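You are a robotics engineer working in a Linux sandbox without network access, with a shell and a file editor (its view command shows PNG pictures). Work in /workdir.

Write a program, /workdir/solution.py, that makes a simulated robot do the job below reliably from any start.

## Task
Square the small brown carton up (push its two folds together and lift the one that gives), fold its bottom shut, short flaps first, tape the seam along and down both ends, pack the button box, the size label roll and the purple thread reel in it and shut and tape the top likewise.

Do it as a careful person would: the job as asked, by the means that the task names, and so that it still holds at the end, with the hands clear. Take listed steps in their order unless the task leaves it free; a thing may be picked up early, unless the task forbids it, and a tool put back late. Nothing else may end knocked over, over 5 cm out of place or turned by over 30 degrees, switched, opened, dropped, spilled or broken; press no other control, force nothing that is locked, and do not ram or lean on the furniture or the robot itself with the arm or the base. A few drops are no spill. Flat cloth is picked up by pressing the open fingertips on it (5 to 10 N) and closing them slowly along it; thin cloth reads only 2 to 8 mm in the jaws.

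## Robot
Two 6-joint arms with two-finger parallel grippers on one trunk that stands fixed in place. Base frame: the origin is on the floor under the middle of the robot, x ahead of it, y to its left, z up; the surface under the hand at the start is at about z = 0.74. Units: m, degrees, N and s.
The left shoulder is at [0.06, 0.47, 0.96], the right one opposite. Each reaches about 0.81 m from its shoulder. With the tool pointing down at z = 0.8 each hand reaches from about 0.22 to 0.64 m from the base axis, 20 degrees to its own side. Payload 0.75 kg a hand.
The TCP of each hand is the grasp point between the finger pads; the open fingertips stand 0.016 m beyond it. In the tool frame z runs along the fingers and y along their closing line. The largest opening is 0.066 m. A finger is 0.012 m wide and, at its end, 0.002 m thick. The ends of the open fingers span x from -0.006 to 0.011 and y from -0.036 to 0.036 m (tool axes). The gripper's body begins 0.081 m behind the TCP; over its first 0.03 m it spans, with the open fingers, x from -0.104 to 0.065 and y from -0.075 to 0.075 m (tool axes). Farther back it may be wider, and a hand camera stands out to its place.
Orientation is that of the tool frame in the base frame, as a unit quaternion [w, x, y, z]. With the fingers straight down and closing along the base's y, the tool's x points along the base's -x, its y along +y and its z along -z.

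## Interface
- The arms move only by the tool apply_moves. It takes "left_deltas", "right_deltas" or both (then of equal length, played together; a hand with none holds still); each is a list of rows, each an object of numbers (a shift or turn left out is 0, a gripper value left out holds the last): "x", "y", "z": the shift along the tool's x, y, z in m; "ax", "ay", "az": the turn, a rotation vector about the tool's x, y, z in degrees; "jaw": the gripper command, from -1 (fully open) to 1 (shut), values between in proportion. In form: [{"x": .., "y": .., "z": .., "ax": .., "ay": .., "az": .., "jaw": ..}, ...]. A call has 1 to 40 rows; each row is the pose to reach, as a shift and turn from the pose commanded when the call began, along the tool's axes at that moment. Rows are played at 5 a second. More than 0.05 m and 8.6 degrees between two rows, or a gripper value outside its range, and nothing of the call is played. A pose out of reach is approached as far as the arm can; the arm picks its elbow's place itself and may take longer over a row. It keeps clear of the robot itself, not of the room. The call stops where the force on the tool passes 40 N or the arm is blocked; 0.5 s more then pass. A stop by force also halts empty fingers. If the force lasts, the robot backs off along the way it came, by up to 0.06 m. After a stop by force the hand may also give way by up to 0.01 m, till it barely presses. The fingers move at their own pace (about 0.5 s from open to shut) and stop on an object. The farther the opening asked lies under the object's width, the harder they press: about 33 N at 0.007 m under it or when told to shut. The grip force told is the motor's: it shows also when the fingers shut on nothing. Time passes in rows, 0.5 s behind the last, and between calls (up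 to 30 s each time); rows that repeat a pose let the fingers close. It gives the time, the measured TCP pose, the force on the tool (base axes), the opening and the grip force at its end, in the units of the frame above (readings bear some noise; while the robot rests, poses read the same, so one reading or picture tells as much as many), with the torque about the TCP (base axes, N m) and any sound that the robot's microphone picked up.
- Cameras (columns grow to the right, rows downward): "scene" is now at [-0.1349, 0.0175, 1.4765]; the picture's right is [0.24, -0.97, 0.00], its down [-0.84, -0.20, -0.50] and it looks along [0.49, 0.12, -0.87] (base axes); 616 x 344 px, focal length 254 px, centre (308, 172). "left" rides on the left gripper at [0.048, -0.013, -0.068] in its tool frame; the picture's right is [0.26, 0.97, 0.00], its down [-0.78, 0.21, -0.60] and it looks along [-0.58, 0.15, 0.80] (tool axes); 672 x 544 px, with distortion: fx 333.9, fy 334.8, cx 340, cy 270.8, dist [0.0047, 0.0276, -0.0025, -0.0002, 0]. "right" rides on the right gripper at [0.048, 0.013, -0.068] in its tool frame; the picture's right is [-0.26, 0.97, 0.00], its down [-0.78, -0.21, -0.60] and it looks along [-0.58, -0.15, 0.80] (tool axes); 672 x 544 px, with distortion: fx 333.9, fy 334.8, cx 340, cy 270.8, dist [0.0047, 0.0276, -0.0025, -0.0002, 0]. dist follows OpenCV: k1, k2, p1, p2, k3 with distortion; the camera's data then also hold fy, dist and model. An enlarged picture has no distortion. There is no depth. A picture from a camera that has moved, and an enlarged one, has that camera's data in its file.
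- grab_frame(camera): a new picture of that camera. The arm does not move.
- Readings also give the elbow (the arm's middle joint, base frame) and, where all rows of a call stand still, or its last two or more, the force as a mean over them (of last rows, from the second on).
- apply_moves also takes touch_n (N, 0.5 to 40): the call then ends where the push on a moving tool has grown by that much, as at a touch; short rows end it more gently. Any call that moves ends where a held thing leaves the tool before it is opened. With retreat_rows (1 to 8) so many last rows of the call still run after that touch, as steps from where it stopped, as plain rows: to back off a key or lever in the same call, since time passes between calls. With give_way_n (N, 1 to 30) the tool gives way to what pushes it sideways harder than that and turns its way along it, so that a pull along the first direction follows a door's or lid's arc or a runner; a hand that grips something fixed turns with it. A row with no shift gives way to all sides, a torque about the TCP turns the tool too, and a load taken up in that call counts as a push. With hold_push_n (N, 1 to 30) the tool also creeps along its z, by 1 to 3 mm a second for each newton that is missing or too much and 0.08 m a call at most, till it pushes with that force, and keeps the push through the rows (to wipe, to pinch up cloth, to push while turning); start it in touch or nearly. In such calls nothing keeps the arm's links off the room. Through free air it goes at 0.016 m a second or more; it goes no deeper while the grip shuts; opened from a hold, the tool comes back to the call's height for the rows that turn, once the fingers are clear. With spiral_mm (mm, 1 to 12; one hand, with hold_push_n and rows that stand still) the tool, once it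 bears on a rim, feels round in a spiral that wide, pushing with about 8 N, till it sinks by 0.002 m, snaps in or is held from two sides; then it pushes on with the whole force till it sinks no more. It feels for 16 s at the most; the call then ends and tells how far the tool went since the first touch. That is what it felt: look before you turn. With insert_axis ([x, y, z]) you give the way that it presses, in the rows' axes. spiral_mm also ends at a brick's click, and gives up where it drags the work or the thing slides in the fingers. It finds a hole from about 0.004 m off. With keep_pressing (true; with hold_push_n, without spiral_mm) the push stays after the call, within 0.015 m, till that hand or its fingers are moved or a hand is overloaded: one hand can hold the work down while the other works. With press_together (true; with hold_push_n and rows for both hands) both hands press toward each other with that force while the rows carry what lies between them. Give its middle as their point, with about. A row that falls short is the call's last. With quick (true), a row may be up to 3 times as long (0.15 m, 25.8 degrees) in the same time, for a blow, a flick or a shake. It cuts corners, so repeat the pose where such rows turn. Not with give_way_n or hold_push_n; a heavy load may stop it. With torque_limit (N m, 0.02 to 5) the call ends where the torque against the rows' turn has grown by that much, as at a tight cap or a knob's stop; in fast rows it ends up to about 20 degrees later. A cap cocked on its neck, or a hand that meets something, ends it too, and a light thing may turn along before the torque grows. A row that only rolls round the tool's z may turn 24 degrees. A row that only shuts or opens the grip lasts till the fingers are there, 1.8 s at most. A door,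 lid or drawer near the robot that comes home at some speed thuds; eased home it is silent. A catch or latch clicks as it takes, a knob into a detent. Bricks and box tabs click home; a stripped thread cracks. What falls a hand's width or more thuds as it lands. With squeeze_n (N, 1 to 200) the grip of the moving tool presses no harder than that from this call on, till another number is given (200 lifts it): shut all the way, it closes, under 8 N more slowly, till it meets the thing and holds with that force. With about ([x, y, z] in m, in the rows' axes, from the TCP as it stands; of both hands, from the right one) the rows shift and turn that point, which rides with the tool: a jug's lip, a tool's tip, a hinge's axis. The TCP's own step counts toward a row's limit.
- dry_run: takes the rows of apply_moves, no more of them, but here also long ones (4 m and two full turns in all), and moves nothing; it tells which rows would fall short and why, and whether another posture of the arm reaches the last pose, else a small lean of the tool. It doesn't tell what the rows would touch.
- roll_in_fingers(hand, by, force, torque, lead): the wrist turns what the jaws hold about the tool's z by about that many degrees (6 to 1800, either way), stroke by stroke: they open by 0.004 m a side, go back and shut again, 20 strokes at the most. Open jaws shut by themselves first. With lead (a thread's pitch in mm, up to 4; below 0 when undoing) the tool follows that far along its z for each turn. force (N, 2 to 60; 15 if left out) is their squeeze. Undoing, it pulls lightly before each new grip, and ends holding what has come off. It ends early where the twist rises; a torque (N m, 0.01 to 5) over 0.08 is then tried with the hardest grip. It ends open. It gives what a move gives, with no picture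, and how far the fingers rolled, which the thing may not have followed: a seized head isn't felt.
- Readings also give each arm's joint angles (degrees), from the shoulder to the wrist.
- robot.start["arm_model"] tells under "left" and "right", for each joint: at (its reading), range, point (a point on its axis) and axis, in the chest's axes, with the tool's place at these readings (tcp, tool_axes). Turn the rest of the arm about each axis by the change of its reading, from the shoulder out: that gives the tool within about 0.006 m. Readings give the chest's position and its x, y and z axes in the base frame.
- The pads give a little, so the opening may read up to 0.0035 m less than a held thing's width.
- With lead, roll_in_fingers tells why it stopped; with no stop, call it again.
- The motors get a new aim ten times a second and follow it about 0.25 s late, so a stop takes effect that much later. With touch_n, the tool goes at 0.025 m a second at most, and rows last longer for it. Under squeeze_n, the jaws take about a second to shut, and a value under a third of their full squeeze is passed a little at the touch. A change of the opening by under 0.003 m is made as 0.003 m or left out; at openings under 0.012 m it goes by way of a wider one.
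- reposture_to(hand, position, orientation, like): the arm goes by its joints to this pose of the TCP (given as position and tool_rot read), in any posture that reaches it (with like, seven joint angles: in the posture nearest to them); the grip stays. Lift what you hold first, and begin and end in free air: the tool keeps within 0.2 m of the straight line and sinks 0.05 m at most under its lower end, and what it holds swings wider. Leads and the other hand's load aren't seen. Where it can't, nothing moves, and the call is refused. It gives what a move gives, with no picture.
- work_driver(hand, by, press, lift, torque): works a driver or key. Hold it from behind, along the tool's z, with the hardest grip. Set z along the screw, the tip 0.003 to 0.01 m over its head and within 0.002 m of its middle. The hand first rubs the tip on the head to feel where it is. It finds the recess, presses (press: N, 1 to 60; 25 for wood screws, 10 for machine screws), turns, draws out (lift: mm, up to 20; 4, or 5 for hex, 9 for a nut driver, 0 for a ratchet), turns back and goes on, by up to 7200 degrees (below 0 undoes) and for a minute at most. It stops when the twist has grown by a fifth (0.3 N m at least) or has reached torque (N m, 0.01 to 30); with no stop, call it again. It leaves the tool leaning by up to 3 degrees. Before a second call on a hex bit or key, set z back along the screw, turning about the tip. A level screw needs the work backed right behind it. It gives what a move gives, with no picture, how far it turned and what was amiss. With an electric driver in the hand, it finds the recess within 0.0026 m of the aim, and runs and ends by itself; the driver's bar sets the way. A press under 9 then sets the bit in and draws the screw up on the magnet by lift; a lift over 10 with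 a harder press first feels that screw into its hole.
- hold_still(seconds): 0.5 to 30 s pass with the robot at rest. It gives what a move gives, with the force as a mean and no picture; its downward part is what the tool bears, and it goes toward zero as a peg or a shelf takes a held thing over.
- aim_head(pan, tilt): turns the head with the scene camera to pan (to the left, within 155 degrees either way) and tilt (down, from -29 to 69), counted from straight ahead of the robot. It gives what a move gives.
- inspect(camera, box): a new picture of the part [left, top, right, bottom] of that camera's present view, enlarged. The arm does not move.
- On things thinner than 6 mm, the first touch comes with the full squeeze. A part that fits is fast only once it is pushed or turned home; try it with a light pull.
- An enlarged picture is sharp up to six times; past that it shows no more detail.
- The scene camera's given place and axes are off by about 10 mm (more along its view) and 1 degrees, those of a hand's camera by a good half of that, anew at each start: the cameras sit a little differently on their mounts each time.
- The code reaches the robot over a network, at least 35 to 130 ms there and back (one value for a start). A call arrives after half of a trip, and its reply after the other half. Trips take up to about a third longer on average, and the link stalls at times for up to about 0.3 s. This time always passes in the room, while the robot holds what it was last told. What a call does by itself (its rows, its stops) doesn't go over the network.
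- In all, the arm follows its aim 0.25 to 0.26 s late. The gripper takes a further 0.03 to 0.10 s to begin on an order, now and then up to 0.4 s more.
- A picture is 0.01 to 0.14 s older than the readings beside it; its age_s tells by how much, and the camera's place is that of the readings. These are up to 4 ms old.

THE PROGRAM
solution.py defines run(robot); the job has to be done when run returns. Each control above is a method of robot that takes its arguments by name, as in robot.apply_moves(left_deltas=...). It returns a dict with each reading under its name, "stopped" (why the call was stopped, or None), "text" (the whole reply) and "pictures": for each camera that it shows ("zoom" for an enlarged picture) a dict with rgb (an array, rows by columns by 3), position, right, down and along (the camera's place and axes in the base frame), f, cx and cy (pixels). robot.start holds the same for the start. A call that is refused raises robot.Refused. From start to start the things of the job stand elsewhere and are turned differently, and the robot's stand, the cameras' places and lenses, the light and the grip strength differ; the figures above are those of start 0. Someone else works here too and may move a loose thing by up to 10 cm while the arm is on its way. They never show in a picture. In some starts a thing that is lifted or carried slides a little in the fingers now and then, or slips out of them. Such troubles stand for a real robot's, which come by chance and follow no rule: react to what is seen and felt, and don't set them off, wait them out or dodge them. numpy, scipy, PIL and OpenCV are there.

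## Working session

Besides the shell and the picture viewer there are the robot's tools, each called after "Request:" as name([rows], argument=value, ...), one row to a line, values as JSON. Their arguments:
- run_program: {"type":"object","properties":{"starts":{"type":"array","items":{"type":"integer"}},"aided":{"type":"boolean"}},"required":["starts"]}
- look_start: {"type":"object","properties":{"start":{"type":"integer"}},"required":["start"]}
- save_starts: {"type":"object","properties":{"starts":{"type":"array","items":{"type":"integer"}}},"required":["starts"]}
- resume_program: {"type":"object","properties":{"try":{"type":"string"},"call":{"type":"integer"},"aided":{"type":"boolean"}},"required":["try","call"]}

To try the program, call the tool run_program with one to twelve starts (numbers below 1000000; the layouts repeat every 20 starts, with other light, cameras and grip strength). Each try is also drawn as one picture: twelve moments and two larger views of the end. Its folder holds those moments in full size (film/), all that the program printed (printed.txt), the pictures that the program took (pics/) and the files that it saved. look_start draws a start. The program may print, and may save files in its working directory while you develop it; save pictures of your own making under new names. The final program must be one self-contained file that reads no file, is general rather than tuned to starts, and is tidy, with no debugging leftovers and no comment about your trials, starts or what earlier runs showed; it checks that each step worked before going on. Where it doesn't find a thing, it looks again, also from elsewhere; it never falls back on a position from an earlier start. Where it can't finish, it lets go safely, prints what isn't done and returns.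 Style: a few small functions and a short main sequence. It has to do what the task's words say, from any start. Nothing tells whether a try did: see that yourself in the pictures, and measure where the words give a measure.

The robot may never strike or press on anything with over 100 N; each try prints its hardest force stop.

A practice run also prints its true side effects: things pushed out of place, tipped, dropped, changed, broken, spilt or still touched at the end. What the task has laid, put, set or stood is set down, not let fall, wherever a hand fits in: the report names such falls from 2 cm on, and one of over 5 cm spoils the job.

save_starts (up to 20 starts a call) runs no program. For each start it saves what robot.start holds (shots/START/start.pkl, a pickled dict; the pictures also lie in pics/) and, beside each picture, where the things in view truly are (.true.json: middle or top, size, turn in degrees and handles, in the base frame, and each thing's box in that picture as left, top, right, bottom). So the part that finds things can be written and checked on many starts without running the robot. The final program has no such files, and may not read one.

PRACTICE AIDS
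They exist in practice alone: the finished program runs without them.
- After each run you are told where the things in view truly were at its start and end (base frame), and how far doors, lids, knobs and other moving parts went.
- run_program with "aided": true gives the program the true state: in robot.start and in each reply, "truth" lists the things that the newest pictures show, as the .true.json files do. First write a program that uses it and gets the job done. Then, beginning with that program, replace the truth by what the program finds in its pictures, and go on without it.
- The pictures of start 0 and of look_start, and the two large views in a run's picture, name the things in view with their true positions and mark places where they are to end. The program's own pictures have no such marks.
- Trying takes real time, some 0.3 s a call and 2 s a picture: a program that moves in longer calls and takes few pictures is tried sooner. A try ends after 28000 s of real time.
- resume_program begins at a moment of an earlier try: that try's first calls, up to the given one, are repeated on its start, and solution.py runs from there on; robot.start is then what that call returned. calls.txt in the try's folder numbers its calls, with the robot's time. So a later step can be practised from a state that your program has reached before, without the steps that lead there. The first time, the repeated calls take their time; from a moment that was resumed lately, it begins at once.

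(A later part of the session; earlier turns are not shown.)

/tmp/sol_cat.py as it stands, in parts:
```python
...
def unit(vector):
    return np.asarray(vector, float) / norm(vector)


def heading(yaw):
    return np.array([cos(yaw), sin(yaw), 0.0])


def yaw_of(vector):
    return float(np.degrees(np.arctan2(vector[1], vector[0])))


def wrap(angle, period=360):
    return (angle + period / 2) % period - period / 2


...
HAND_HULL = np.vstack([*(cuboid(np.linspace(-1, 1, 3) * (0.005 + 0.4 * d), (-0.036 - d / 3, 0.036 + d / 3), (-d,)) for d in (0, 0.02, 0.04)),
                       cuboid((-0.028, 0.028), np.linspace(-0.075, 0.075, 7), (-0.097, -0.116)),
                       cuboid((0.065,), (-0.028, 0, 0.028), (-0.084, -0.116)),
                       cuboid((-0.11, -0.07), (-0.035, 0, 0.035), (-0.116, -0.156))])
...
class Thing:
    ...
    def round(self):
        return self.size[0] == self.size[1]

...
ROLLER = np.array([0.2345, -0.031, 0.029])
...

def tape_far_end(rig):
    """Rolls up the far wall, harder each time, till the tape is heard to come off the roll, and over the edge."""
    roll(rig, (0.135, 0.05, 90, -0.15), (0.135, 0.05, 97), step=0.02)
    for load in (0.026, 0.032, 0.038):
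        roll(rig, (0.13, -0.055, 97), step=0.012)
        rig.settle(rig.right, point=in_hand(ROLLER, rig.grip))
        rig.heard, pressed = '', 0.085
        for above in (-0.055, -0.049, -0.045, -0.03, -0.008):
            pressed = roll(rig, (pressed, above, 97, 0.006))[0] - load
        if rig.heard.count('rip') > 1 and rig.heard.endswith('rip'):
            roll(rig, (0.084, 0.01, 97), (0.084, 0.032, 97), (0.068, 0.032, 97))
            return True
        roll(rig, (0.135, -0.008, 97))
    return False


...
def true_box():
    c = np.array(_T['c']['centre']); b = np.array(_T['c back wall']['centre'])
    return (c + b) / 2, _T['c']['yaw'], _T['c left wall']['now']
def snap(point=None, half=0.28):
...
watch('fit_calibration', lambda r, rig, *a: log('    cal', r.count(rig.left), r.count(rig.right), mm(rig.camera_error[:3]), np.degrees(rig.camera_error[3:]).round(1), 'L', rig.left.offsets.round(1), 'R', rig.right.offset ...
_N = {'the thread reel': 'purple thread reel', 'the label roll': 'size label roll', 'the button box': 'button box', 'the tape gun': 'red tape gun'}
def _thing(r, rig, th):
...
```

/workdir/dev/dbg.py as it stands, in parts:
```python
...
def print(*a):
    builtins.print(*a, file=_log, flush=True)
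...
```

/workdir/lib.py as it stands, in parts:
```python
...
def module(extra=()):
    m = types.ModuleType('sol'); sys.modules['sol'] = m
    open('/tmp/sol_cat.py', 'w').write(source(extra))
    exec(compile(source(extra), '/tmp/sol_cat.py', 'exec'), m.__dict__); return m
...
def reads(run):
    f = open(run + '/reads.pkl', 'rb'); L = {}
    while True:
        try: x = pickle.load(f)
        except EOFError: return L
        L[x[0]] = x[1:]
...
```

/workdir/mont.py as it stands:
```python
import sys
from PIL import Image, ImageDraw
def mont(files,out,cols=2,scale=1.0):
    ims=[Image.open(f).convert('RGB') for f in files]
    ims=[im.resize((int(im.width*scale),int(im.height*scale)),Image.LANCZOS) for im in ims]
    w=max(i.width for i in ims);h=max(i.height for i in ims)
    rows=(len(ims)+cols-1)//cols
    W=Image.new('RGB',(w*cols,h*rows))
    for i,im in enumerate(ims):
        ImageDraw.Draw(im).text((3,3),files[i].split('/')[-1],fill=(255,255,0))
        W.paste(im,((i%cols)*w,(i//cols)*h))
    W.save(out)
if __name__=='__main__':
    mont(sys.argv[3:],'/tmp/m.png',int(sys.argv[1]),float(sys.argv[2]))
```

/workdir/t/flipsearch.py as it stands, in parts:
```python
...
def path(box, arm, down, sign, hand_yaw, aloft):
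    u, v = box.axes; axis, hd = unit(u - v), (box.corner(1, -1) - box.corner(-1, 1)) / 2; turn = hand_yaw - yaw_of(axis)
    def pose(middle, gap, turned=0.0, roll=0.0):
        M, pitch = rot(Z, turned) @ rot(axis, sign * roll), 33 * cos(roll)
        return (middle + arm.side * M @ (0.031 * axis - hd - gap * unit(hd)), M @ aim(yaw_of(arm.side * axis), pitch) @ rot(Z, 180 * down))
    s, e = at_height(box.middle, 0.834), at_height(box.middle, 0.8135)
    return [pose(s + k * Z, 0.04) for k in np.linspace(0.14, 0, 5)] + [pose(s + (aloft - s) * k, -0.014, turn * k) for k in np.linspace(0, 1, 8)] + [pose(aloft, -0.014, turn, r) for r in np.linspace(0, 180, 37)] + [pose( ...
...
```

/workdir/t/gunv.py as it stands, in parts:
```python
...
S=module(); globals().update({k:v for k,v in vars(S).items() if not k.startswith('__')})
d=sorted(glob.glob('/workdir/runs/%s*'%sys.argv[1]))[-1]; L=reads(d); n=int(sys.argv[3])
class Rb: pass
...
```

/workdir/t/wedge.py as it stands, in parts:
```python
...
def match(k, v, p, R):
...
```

```bash
cd /workdir; cat sl.sh ls.sh tp.sh tr.sh; cat lib.py
```

```text
#!/bin/bash
# shortest log: only steps and troubles
for d in $(ls -d /workdir/runs/$1*); do echo "-- $(basename $d): $(grep '^==' $d/log.txt | awk '{printf "%s%s ", $2, $(NF-1)}')"
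grep -v "^==\|^     true\|    the .* err\|    box\|    Flat\|heard snap$\|the held thing left the tool; the c\|    opened\|TAPE .* True" $d/log.txt | sed 's/; the commanded.*//; s/stopped in //; s/the force on the tool passed its limit/force/; s/(the readings.*//; s/out of reach, approached as far as the arm can//; s/array//' | uniq | cut -c1-${2:-130} | head -${3:-25}; done
#!/bin/bash
# short log: run [tail] [width]
d=$(ls -d /workdir/runs/$1* | tail -1); echo "-- $(basename $d)"
uniq $d/log.txt | grep -v "^     true\|    the .* err" | sed 's/ flaps \[0. 0.\]//; s/ angle 90.0//; s/; the commanded.*//; s/stopped in //; s/true angle/ta/' | tail -${2:-30} | cut -c1-${3:-130}
#!/bin/bash
# tape trace: run first last
d=$(ls -d /workdir/runs/$1* | tail -1)
awk -v a=$2 -v b=$3 '{n=substr($1,2)+0} n>=a && n<=b' $d/trace.txt | python3 -c "
import sys,re
L=sys.stdin.read().split('\n'); box=''
for i,l in enumerate(L):
    m=re.search(r'\|\| (\([^)]*\) y\S+ t\S+)',l)
    if m: box=m.group(1)
    h=re.search(r'HEARD (.*)',l); h=h.group(1).replace('rip','r').replace(', ','') if h else ''
    if ' roll' in l and i+1<len(L) and 'ROLLER at' in L[i+1]:
        t=re.search(r'true(\([^)]*\))',l); f=re.search(r'F\([^)]*\)',l)
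        print(L[i+1].replace('ROLLER ',''), 'true'+t.group(1) if t else '', f.group(0), h, box); box=''
    elif h or 'STOP' in l: print(l.split()[0], l.split()[2][:12], h, 'STOP' if 'STOP' in l else '')
"
#!/bin/bash
# trace of a run: first last [run] [width]
d=$(ls -d /workdir/runs/${3:-}* | tail -1); awk -v a=$1 -v b=$2 '{n=substr($1,2)+0} n>=a && n<=b' $d/trace.txt | cut -c1-${4:-220}
"""offline helpers: loads src/*.py as one module"""
import glob, json, pickle, numpy as np, cv2, types, sys
def source(extra=()):
    return '\n'.join(open(f).read() for f in sorted(glob.glob('/workdir/src/*.py')) + list(extra))
def module(extra=()):
    m = types.ModuleType('sol'); sys.modules['sol'] = m
    open('/tmp/sol_cat.py', 'w').write(source(extra))
    exec(compile(source(extra), '/tmp/sol_cat.py', 'exec'), m.__dict__); return m
def load(f):
    p = json.load(open(f.replace('.png', '.json'))); p['rgb'] = cv2.imread(f)[:, :, ::-1].copy(); return p
def reads(run):
    f = open(run + '/reads.pkl', 'rb'); L = {}
    while True:
        try: x = pickle.load(f)
        except EOFError: return L
        L[x[0]] = x[1:]
def draw(view, solids, colour=(0, 255, 0), im=None):
    im = np.ascontiguousarray(np.asarray(view.picture['rgb'])[:, :, ::-1]) if im is None else im
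    for s in solids: cv2.polylines(im, [cv2.convexHull((16 * view.project(s)).astype(np.int32))], True, colour, 1, cv2.LINE_AA, 4)
    return im
def grid(ims, cols, scale=1.0, out='/tmp/m.png'):
    ims = [cv2.resize(i, None, fx=scale, fy=scale, interpolation=cv2.INTER_AREA) for i in ims]
    h = max(i.shape[0] for i in ims); w = max(i.shape[1] for i in ims)
    W = np.zeros((h * ((len(ims) + cols - 1) // cols), w * cols, 3), np.uint8)
    for k, i in enumerate(ims): W[k // cols * h:k // cols * h + i.shape[0], k % cols * w:k % cols * w + i.shape[1]] = i
    cv2.imwrite(out, W)
np.set_printoptions(suppress=True, linewidth=200, precision=4)
```

```bash
cd /workdir && cat runs/083_start27/log.txt | tail -42 | cut -c1-170; ls runs/083_start27/pics | tail -8; python3 mont.py 2 0.8 runs/083_start27/pics/078*.png runs/083_start27/pics/091*.png runs/083_start27/pics/100*.png runs/083_start27/pics/113*.png
```

```text
== 4 open_and_stand #34 t=47
    Flat (425 34) yaw -90.3 err (-2 -1) -0.3
    opened 50 tilt 2 (447 21 742) y-91 t0 z(740 744) lw=50 rbof=6
    Flat (445 19) yaw -91.8 err (-2 -2) -0.8
    opened 18 tilt -1 (443 33 742) y-92 t0 z(740 744) lw=18
    Flat (443 31) yaw -91.3 err (0 -2) 0.7
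     true (448 -52 854) yaw -91.0 tilt 95 z [0.806, 0.902];babof=-1.2 batf=0.8 baw=178.0 lw=2.0 rbof=1.2 rw=2.0
#74 jaw 5 |R (450 -257 847) e(6 2 5) F(-6 -1 8) w7.5
    (449 -52 854) y-91 t95 z(806 902) 
#76 jaw 9 |R (449 -256 844) e(5 2 2) F(2 -2 2) w13.1
    (438 -56 857) y-93 t98 z(809 905) lw=10
#78 jaw 13 |R (450 -256 844) e(6 2 2) F(0 -1 2) w12.9
    (438 -56 857) y-93 t97 z(809 904) lw=10
     true (438 -56 857) yaw -93.0 tilt 97 z [0.809, 0.904];babof=-1.0 batf=1.2 baw=169.7 lw=10.3 rbof=1.1 rtf=-0.7 rw=10.3
#81 jaw 17 |R (449 -256 843) e(5 2 1) F(-4 0 2) w16.9
    (432 -57 857) y-93 t96 z(809 905) lw=12
#83 jaw 21 |R (449 -256 843) e(5 2 1) F(-2 0 2) w20.9
    (429 -57 856) y-93 t95 z(808 904) lw=12
     true (429 -57 856) yaw -93.0 tilt 95 z [0.808, 0.904];babof=-1.0 batf=1.2 baw=167.8 lw=12.2 rbof=1.1 rtf=-0.7 rw=12.2
#86 jaw 25 |R (449 -256 843) e(5 2 1) F(-3 0 2) w24.9
    (416 -58 854) y-89 t90 z(806 902) lw=12
#88 jaw 30 |R (449 -256 843) e(5 3 1) F(-2 -1 2) w29.9
    (416 -58 854) y-89 t90 z(806 902) lw=12
#90 jaw 35 |R (449 -256 842) e(5 3 0) F(-2 0 2) w34.9
    (416 -58 854) y-89 t90 z(806 902) lw=12
     true (416 -58 854) yaw -89.0 tilt 90 z [0.806, 0.902];babof=-1.0 batf=1.2 baw=167.5 lw=12.5 rbof=1.1 rtf=-0.7 rw=12.5
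#93 jaw 45 |R (449 -256 842) e(5 3 0) F(-2 -1 1) w44.9
    (416 -58 854) y-89 t90 z(806 902) lw=12
#95 jaw 55 |R (449 -256 842) e(5 3 0) F(-2 0 1) w54.9
    (416 -58 854) y-89 t90 z(806 902) lw=12
#97 jaw 66 |R (449 -256 842) e(5 3 0) F(-3 -1 2) w65.9
    (416 -58 854) y-89 t90 z(806 902) lw=12
     true (416 -58 854) yaw -89.0 tilt 90 z [0.806, 0.902];babof=-1.0 batf=1.2 baw=167.5 lw=12.5 rbof=1.1 rtf=-0.7 rw=12.5
== end #101 t=166
091_zoom.json
091_zoom.png
100_zoom.json
100_zoom.png
105_zoom.json
105_zoom.png
113_zoom.json
113_zoom.png
```

View /tmp/m.png

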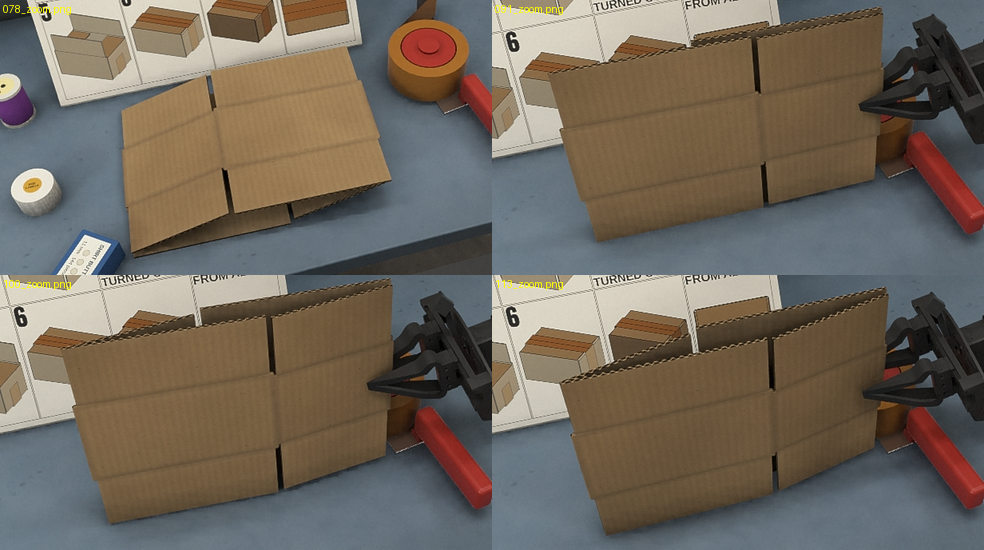

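```bash
cd /workdir && cat > t/deck.py <<'EOF'
import sys; sys.path.insert(0,'/workdir')
from lib import *
from scipy.spatial.transform import Rotation
m=module()
import glob
for d in sorted(glob.glob('runs/07[789]*')+glob.glob('runs/08*')):
    L=reads(d)
    for n,x in L.items():
        r=x[0]
        if 'left_position' not in r or x[2]!='apply_moves': continue
        t=r.get('text','')
        body="robot's body" in t
        for k,side in enumerate(('left','right')):
            p,R=r['sent'][k]
            c=p+0.016*R[:,2]+m.HAND_HULL@R.T
            room=np.maximum(c[:,0]-m.DECK_EDGE,c[:,2]-m.DECK_TOP)
            i=room.argmin()
            if (body and room[i]<0.03) or room[i]<0.003:
                print(d[5:],n,side[0],'BODY' if body else 'ok  ',(1000*room[i]).round(0),(1000*c[i]).round(0),(1000*m.HAND_HULL[i]).round(0), [l for l in t.split('\n') if 'out of reach' in l][0][40:170] if body else '')
EOF
python3 t/deck.py | cut -c1-220 | awk '{k=$1" "$4; c[k]++; if (c[k]<=3 || $4=="BODY") print}' | head -60
```

```text
077_start0 52 l BODY 3.0 [179. -10. 808.] [  28.  -75. -116.] r as the arm can: row 6 (row 6: the arm would meet the robot's body; short by 0.003 m and 0.0 degrees)
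077_start0 53 l ok   2.0 [178.  -6. 804.] [  28.  -75. -116.] 
077_start0 54 l ok   2.0 [178.  -6. 804.] [  28.  -75. -116.] 
077_start0 55 l ok   3.0 [179.  -8. 775.] [  28.  -75. -116.] 
077_start12 71 l ok   2.0 [ 178. -114.  807.] [  28.  -75. -116.] 
077_start12 72 l BODY -1.0 [ 175. -121.  825.] [  28.  -75. -116.] r as the arm can: row 1 (row 1: the arm would meet the robot's body; short by 0.007 m and 0.0 degrees)
077_start12 76 l ok   -1.0 [ 175. -116.  835.] [  28.  -75. -116.] 
077_start12 78 l ok   0.0 [ 176. -117.  808.] [  28.  -75. -116.] 
077_start12 79 l BODY 0.0 [ 176. -116.  803.] [  28.  -75. -116.] r as the arm can: row 1 (row 1: the arm would meet the robot's body; short by 0.005 m and 0.0 degrees)
078_start12 72 l BODY 0.0 [ 176. -117.  817.] [  28.  -75. -116.] r as the arm can: row 1 (row 1: the arm would meet the robot's body; short by 0.012 m and 0.0 degrees)
078_start12 76 l ok   0.0 [ 176. -113.  834.] [  28.  -75. -116.] 
078_start12 78 l ok   1.0 [ 177. -115.  809.] [  28.  -75. -116.] 
078_start12 79 l BODY 1.0 [ 177. -114.  803.] [  28.  -75. -116.] r as the arm can: row 1 (row 1: the arm would meet the robot's body; short by 0.006 m and 0.0 degrees)
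079_start12 76 l ok   3.0 [ 179. -123.  818.] [  28.  -75. -116.] 
079_start12 77 l ok   1.0 [ 177. -126.  825.] [  28.  -75. -116.] 
079_start12 78 l ok   -0.0 [ 176. -129.  837.] [  28.  -75. -116.] 
079_start3 579 l BODY -29.0 [143. 114. 816.] [-110.   35. -116.] r as the arm can: row 9 (row 9: the arm would meet the robot's body; short by 0.006 m and 0.0 degrees)
079_start3 580 l BODY -2.0 [165.  95. 843.] [-110.   35. -156.] r as the arm can: row 3 (row 3: the arm would meet the robot's body; short by 0.007 m and 0.0 degrees)
082_start21 52 l BODY 1.0 [ 177. -125.  833.] [ -28.  -75. -116.] r as the arm can: row 6 (row 6: the arm would meet the robot's body; short by 0.008 m and 0.0 degrees)
082_start21 53 l ok   2.0 [178. -74. 806.] [  28.  -75. -116.] 
082_start21 54 l ok   2.0 [178. -74. 806.] [  28.  -75. -116.] 
082_start21 55 l ok   2.0 [ 178. -125.  804.] [ -28.  -75. -116.] 
082_start25 51 l BODY -2.0 [174. -71. 807.] [  28.  -75. -116.] r as the arm can: row 6 (row 6: the arm would meet the robot's body; short by 0.017 m and 0.0 degrees)
082_start25 52 l ok   3.0 [179. -69. 818.] [  28.  -75. -116.] 
082_start25 53 l ok   3.0 [179. -69. 818.] [  28.  -75. -116.] 
082_start25 56 l ok   -1.0 [175. -74. 833.] [  28.  -75. -116.] 
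082_start33 113 l BODY 1.0 [ 177. -164.  831.] [ -28.  -75. -116.] r as the arm can: row 6 (row 6: the arm would meet the robot's body; short by 0.016 m and 0.0 degrees)
082_start33 118 l ok   2.0 [ 178. -117.  830.] [  28.  -75. -116.] 
082_start33 211 l ok   0.0 [ 176. -123.  805.] [  28.  -75. -116.] 
082_start33 212 l ok   0.0 [ 176. -130.  818.] [  28.  -75. -116.] 
```

```bash
cd /workdir && ./ls.sh 082_start33 75 150
```

```text
-- 082_start33
== 0 survey #0 t=0
== 1 calibrate #7 t=9
    cal 6 7 (-6 -1 8) [-0.6 -1.6 -0. ] L [-0.4 -0.1  0.2 -0.4 -0.5  0. ] R [-0.5  0.1  0.3  0.6 -2.9  0. ]
== 2 find_everything #25 t=41
== 3 make_room #32 t=43
    Flat (371 -240) yaw -72.1 err (10 1) 0.9
== 4 open_and_stand #81 t=121
    Flat (371 -240) yaw -72.3 err (10 1) 0.7
    Flat (413 -166) yaw -82.8 err (9 1) 1.2
    Flat (425 -162) yaw -90.7 err (9 2) 0.3
  #113 SHORT left hand out of reach, approached as far as the arm can: row 6 (row 6: the arm would meet the robot's body; short by 0.016 m and 0.0 deg
    opened 2 tilt 19 (433 -160 768) y-87 t15 z(740 795) babof=-8 fbof=-5 lbof=5 rbof=8
    Flat (438 -162) yaw -86.2 err (5 -2) 0.8
    Flat (432 -148) yaw -88.2 err (9 2) 0.8
    opened 0 tilt 14 (443 -150 766) y-83 t14 z(740 792) babof=-9 fbof=-8 lbof=8 rbof=9
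    Flat (450 -151) yaw -80.7 err (7 -1) 2.3
    Flat (442 -151) yaw -89.1 err (9 2) 0.9
  #185 STOP row 20 (left hand): the force on the tool passed its limit at 40 N (the readings are from after the stop); th
    opened -4 tilt 15 (441 -157 762) y-89 t10 z(743 781) babof=-3 batf=-3 fbof=-3 ftf=-3 lbof=3 lw=2 rbof=3
    Flat (450 -155) yaw -89.1 err (9 2) -0.1
    Flat (426 -183) yaw -87.1 err (9 1) 0.9
    Flat (425 -166) yaw -89.8 err (9 2) 1.2
    opened 48 tilt 2 (436 -172 742) y-92 t1 z(740 745) lw=47 rbof=5
    Flat (445 -173) yaw -91.8 err (9 -1) 0.2
    opened 17 tilt -1 (436 -170 742) y-92 t0 z(740 744) lw=18
    Flat (449 -170) yaw -91.5 err (13 0) 0.5
== 5 square_up #251 t=475
    box #252 (395 -243) yaw -87.8 angle 7.6 err (10 1) 3.2 ta 11.7
    box #271 (380 -187) yaw -124.6 angle 97.8 err (8 2) -0.6 ta 94.5
== 6 fold_short_flaps #271 t=544
    box #272 (380 -187) yaw -125.5 angle 98.6 err (8 2) -1.5 ta 94.5
    box #284 (361 -170) yaw -207.6 angle 86.0 err (6 1) 3.4 ta 87.7
    box #297 (357 -169) yaw -208.7 angle 82.7 err (6 2) 2.3 ta 85.2
    box #298 (359 -171) yaw -27.5 err (8 0) 3.5 ta 85.2
    box #314 (355 -153) yaw -22.0 err (10 1) 0.0 ta 87.0
== 7 fold_long_flaps #331 t=743
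    box #332 (355 -160) yaw -17.5 angle 82.1 err (4 3) 1.5 ta 87.0
    box #346 (362 -171) yaw -28.4 angle 83.3 err (4 3) 2.6 ta 87.2
    box #347 (364 -171) yaw -28.5 flaps [-2.  2.] err (6 3) 2.5 ta 87.2
    box #360 (362 -173) yaw -27.8 flaps [102.   2.] err (8 2) 2.2 ta 87.0
    box #373 (365 -169) yaw -28.1 flaps [118.  53.] err (7 -1) 1.9 ta 87.0
== 8 tape #373 t=879
    GRIP ('(14 0 0)', array([  0. , -15.4,   0. ]))
    box #388 (364 -169) yaw -28.5 flaps [96. 52.] err (7 -1) 1.5 ta 87.0
    TAPE ran False
    GRIP ('(16 0 0)', array([  0. , -13.1,   0. ]))
    box #455 (362 -94) yaw -18.9 flaps [90. 52.] err (7 -1) 3.1 ta 87.0
    TAPE ran True
  #492 heard snap
    box #504 (360 -94) yaw -18.5 flaps [90 90] err (6 -2) 2.5 ta 87.0
    TAPE shows False
    GRIP ('(13 0 0)', array([  0. , -16.1,   0. ]))
    box #522 (360 -94) yaw -18.3 flaps [93. 93.] err (6 -2) 2.7 ta 87.0
    TAPE ran False
    GRIP ('(15 0 0)', array([  0. , -11.9,   0. ]))
    box #604 (352 -80) yaw -11.8 flaps [84. 97.] err (4 -1) 1.2 ta 87.0
    TAPE ran False
    GRIP ('(15 0 0)', array([  0. , -10.5,   0. ]))
    box #675 (344 -75) yaw -8.1 flaps [85. 82.] err (2 -1) -0.1 ta 87.0
    TAPE ran False
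    GRIP ('(15 0 0)', array([ 0. , -9.3,  0. ]))
    box #743 (340 -71) yaw -3.9 flaps [84. 83.] err (2 -2) 0.1 ta 87.0
    TAPE ran False
  #787 heard thud
  #787 STOP row 14 (right hand): the held thing left the tool
  #787 DROPPED something slipped out of the fingers
  #814 STOP row 12 (right hand): the force on the tool passed its limit at 45 N (the readings are from after the stop); t
  #816 STOP row 6 (right hand): the force on the tool passed its limit at 43 N (the readings are from after the stop); th
FAILED Failed('the tape would not hold') tape:1337 < run_steps:1616
```

```bash
cd /workdir && for d in runs/079* runs/082*; do echo $d; grep -m1 "cal " $d/log.txt; grep "    the .* err" $d/log.txt | head -4 | tr '\n' ';' | sed 's/    the//g'; echo; grep -m1 Flat $d/log.txt; done; ./tp.sh 082_start33 388 440 | cut -c1-150
```

```text
runs/079_start0
    cal 7 5 (-1 -3 -19) [-0.1  1.  -0.3] L [ 1.2 -0.2  0.8 -3.4  0.   0. ] R [-0.9 -0.4  0.7  1.1  1.5  0. ]
 tape gun (387 -444) -6 err (-8 0); button box (361 104) 81 err (-3 0); thread reel (442 179) 19 err (-2 0); label roll (462 51) 73 err (-3 -1);
    Flat (426 -114) yaw -103.2 err (-8 -1) -1.2
runs/079_start12
    cal 7 7 (18 6 -5) [-0.2 -0.1  0.4] L [ 0.9  0.1 -0.2 -5.  -1.8  0. ] R [ 0.7 -0.1  0.1 -1.7 -2.8  0. ]
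 tape gun (382 -580) 5 err (11 3); button box (341 24) 15 err (13 4); thread reel (532 -53) 6 err (12 4); label roll (379 -59) 27 err (12 4);
    Flat (397 -245) yaw -98.3 err (10 3) -0.3
runs/079_start17
    cal 7 6 (2 -3 -10) [-0.9  0.7  0.9] L [-0.7 -0.  -0.5 -0.1  1.9  0. ] R [ 0.2 -0.3  0.3 -0.8 -1.5  0. ]
 tape gun (453 -523) 9 err (10 2); button box (364 68) -79 err (3 0); thread reel (447 63) 4 err (3 2); label roll (543 71) -66 err (4 2);
    Flat (474 -97) yaw -99.8 err (3 1) 0.2
runs/079_start3
    cal 7 7 (3 8 -1) [ 0.  -0.6  0.4] L [-0.1 -0.  -0.  -0.9 -0.   0. ] R [-1.   0.1  0.3  0.7 -1.2  0. ]
 tape gun (379 -516) 11 err (7 -2); button box (441 127) 26 err (4 -3); thread reel (458 18) 7 err (4 -2); label roll (316 54) 31 err (5 -2);
    Flat (351 -131) yaw -99.8 err (4 -2) 0.2
runs/082_start21
    cal 7 7 (-5 -3 -8) [ 0.9  0.  -0.6] L [-0.1 -0.1  0.2 -0.   1.4  0. ] R [-1.5  0.   0.7  2.   1.2  0. ]
 tape gun (408 -497) 0 err (-2 -3); button box (280 24) 83 err (-3 0); thread reel (528 99) 20 err (-4 -2); label roll (374 88) 32 err (-4 -2);
    Flat (374 -119) yaw -86.8 err (-4 -1) 0.2
runs/082_start25
    cal 7 6 (-3 7 18) [-0.4  0.1 -0.2] L [ 1.4  0.3 -0.6 -4.2 -0.   0. ] R [ 0.7 -0.5  0.5 -3.  -0.6  0. ]
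 tape gun (339 -498) 4 err (0 2); button box (301 -1) 90 err (2 0); thread reel (493 34) 12 err (1 0); label roll (410 67) 80 err (3 0);
    Flat (392 -161) yaw -92.2 err (0 0) -0.2
runs/082_start27
    cal 7 6 (-20 7 21) [ 0.1  0.  -1.2] L [ 1.4  0.1  0.2 -4.6 -0.4  0. ] R [ 0.5  0.2  0.7 -2.8 -0.8  0. ]
 tape gun (388 -340) 10 err (1 -1); button box (323 177) -37 err (0 -1); thread reel (590 255) 35 err (-3 -1); label roll (446 229) 33 err (-1 -1);
    Flat (424 34) yaw -89.8 err (-3 -1) 0.2
runs/082_start33
    cal 6 7 (-6 -1 8) [-0.6 -1.6 -0. ] L [-0.4 -0.1  0.2 -0.4 -0.5  0. ] R [-0.5  0.1  0.3  0.6 -2.9  0. ]
 tape gun (331 -598) 10 err (16 3); button box (579 4) -16 err (7 1); thread reel (398 -42) 88 err (7 1); label roll (302 -41) 88 err (8 -1);
    Flat (371 -240) yaw -72.1 err (10 1) 0.9
#395 at(133 -7 36) cmd(135 50) true(128 -7 38) F(-13 -4 -10)  (394 -112 854) y150 t90
#396 at(125 -10 -69) cmd(130 -55) true(122 -9 -67) F(-2 -1 -1)  
#399 at(103 0 -57) cmd(85 -55) true(112 0 -59) F(16 1 -3)  
#400 at(97 0 -52) cmd(77 -49) true(112 -1 -56) F(15 0 -4)  (394 -111 854) y150 t90
#401 at(92 0 -46) cmd(71 -45) true(112 -11 -50) F(17 2 -4)  (389 -103 854) y153 t90
#402 at(90 0 -33) cmd(66 -30) true(111 -20 -37) F(7 -3 -10)  (387 -99 854) y155 t90
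#403 at(88 -1 -11) cmd(64 -8) true(109 -19 -15) F(8 -2 -11)  (386 -97 855) y155 t90
#404 at(134 2 -8) cmd(135 -8) true(140 -22 -11) F(-13 -3 -8)  (386 -96 854) y156 t90
#405 at(130 1 -58) cmd(130 -55) true(134 -21 -59) F(15 3 -2)  
#408 at(102 2 -54) cmd(85 -55) true(111 -18 -56) F(16 2 -3)  
#409 at(92 0 -49) cmd(70 -49) true(110 -21 -54) F(16 1 -4)  
#410 at(88 -1 -44) cmd(60 -45) true(109 -23 -50) F(17 0 -4)  
#411 at(87 -3 -30) cmd(56 -30) true(110 -24 -36) F(9 -3 -10)  (385 -96 854) y156 t90
#412 at(85 -2 -8) cmd(55 -8) true(110 -25 -15) F(8 -3 -11)  (383 -95 856) y156 t90
#413 at(137 2 -6) cmd(135 -8) true(145 -23 -10) F(-14 -3 -8)  (385 -95 854) y156 t90
#414 at(132 -1 -54) cmd(130 -55) true(137 -26 -58) F(14 4 -3)  
#416 at(101 3 -54) cmd(85 -55) true(111 -20 -59) F(16 2 -3)  
#417 at(87 2 -48) cmd(63 -49) true(109 -21 -57) F(16 1 -4)  
#418 at(75 0 -44) cmd(49 -45) true(110 -22 -52) F(17 0 -4)  (374 -89 854) y157 t90
#419 at(64 1 -30) cmd(37 -30) true(112 -24 -39) F(8 -3 -11)  (364 -84 854) y157 t90
#420 at(53 1 -7) cmd(26 -8) true(108 -24 -15) F(6 -3 -10)  (354 -78 854) y158 t90
#421 at(136 3 -6) cmd(135 -8) true(174 -32 -12) F(-13 -4 -9)  
```

```bash
cd /workdir && cat > t/far.py <<'EOF'
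"""far wall passes: true pitch, yaw against the wall, lag, rips"""
import sys,re,glob; sys.path.insert(0,'/workdir')
from lib import *
from scipy.spatial.transform import Rotation
m=module()
for d in sorted(sum((glob.glob('runs/%s*'%a) for a in sys.argv[1:]),[])):
    L=reads(d); T=open(d+'/trace.txt').read().split('\n'); print(d)
    for i,l in enumerate(T):
        g=re.match(r'#(\d+) ROLLER at\((\S+) (\S+) (\S+)\) cmd\((\S+) (\S+)\)',l)
        if not g or 'tape_far' not in T[i-1] and 'roll' not in T[i-1]: continue
        n,a,c,z,ca,cz=map(int,g.groups())
        if cz not in (-45,-30) or ca<0 or ca>120: continue
        r,tr=L[n][0],L[n][1]
        gun=tr['red tape gun']; box=tr['c']; ang=tr['c left wall']['now']
        yaw=m.wrap(box['yaw']+33,180)-33
        e=m.unit(np.array(gun['centre'])-gun['handles'][0])
        u=m.heading(yaw)
        pitch=np.degrees(np.arctan2(-e[2],e@u))+10.9
        w,x,y,zq=r['right_tool_rot']; R=Rotation.from_quat([x,y,zq,w]).as_matrix()
        closing=m.wrap(m.yaw_of(R[:,1])-yaw,180)
        t=re.search(r'true(\([^)]*\))',T[i-1])
        print(' #%d z%d lag %d pitch %.0f tilt %s closing-yaw %.1f angle %.0f %s sq%.0f %s'%(n,cz,a-ca,pitch,gun['tilt'],closing,ang,t and t.group(1),r['right_gripper_force'],(r.get('heard') or '').replace('rip','r').replace(', ','')))
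EOF
python3 t/far.py 080 081 082 | awk '/z-30/ || /runs/'
```

```text
runs/080_start17
runs/081_start3
runs/082_start21
 #216 z-30 lag 25 pitch 95 tilt 85 closing-yaw 0.9 angle 88 (111 -1 -28) sq31 r
 #495 z-30 lag 26 pitch 95 tilt 85 closing-yaw 0.2 angle 88 (111 -4 -28) sq32 r
runs/082_start25
runs/082_start27
runs/082_start33
 #402 z-30 lag 24 pitch 90 tilt 86 closing-yaw -3.1 angle 87 (111 -20 -37) sq24 
 #411 z-30 lag 31 pitch 89 tilt 86 closing-yaw -4.0 angle 87 (110 -24 -36) sq24 
 #419 z-30 lag 27 pitch 89 tilt 85 closing-yaw -5.0 angle 87 (112 -24 -39) sq23 
 #470 z-30 lag 25 pitch 90 tilt 86 closing-yaw 3.0 angle 87 (112 -2 -40) sq24 r
 #537 z-30 lag 22 pitch 91 tilt 86 closing-yaw -2.1 angle 87 (109 -15 -41) sq24 
 #546 z-30 lag 31 pitch 90 tilt 86 closing-yaw -2.4 angle 87 (110 -16 -37) sq24 
 #556 z-30 lag 35 pitch 90 tilt 86 closing-yaw -4.7 angle 87 (108 -22 -41) sq24 
 #619 z-30 lag 23 pitch 91 tilt 87 closing-yaw -2.5 angle 87 (109 -10 -41) sq24 
 #630 z-30 lag 31 pitch 89 tilt 87 closing-yaw -4.1 angle 87 (109 -16 -38) sq24 
 #641 z-30 lag 35 pitch 88 tilt 86 closing-yaw -4.3 angle 87 (110 -20 -41) sq24 
 #690 z-30 lag 26 pitch 90 tilt 88 closing-yaw -3.0 angle 87 (110 -13 -43) sq24 
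 #699 z-30 lag 30 pitch 89 tilt 88 closing-yaw -3.3 angle 87 (111 -14 -37) sq24 
 #709 z-30 lag 33 pitch 87 tilt 86 closing-yaw -4.2 angle 87 (109 -20 -41) sq24 
 #759 z-30 lag 25 pitch 89 tilt 89 closing-yaw -4.0 angle 87 (110 -13 -39) sq23 
 #769 z-30 lag 30 pitch 89 tilt 89 closing-yaw -4.0 angle 87 (109 -17 -38) sq24 
 #778 z-30 lag 37 pitch 85 tilt 86 closing-yaw -4.0 angle 87 (112 -21 -44) sq24 
```

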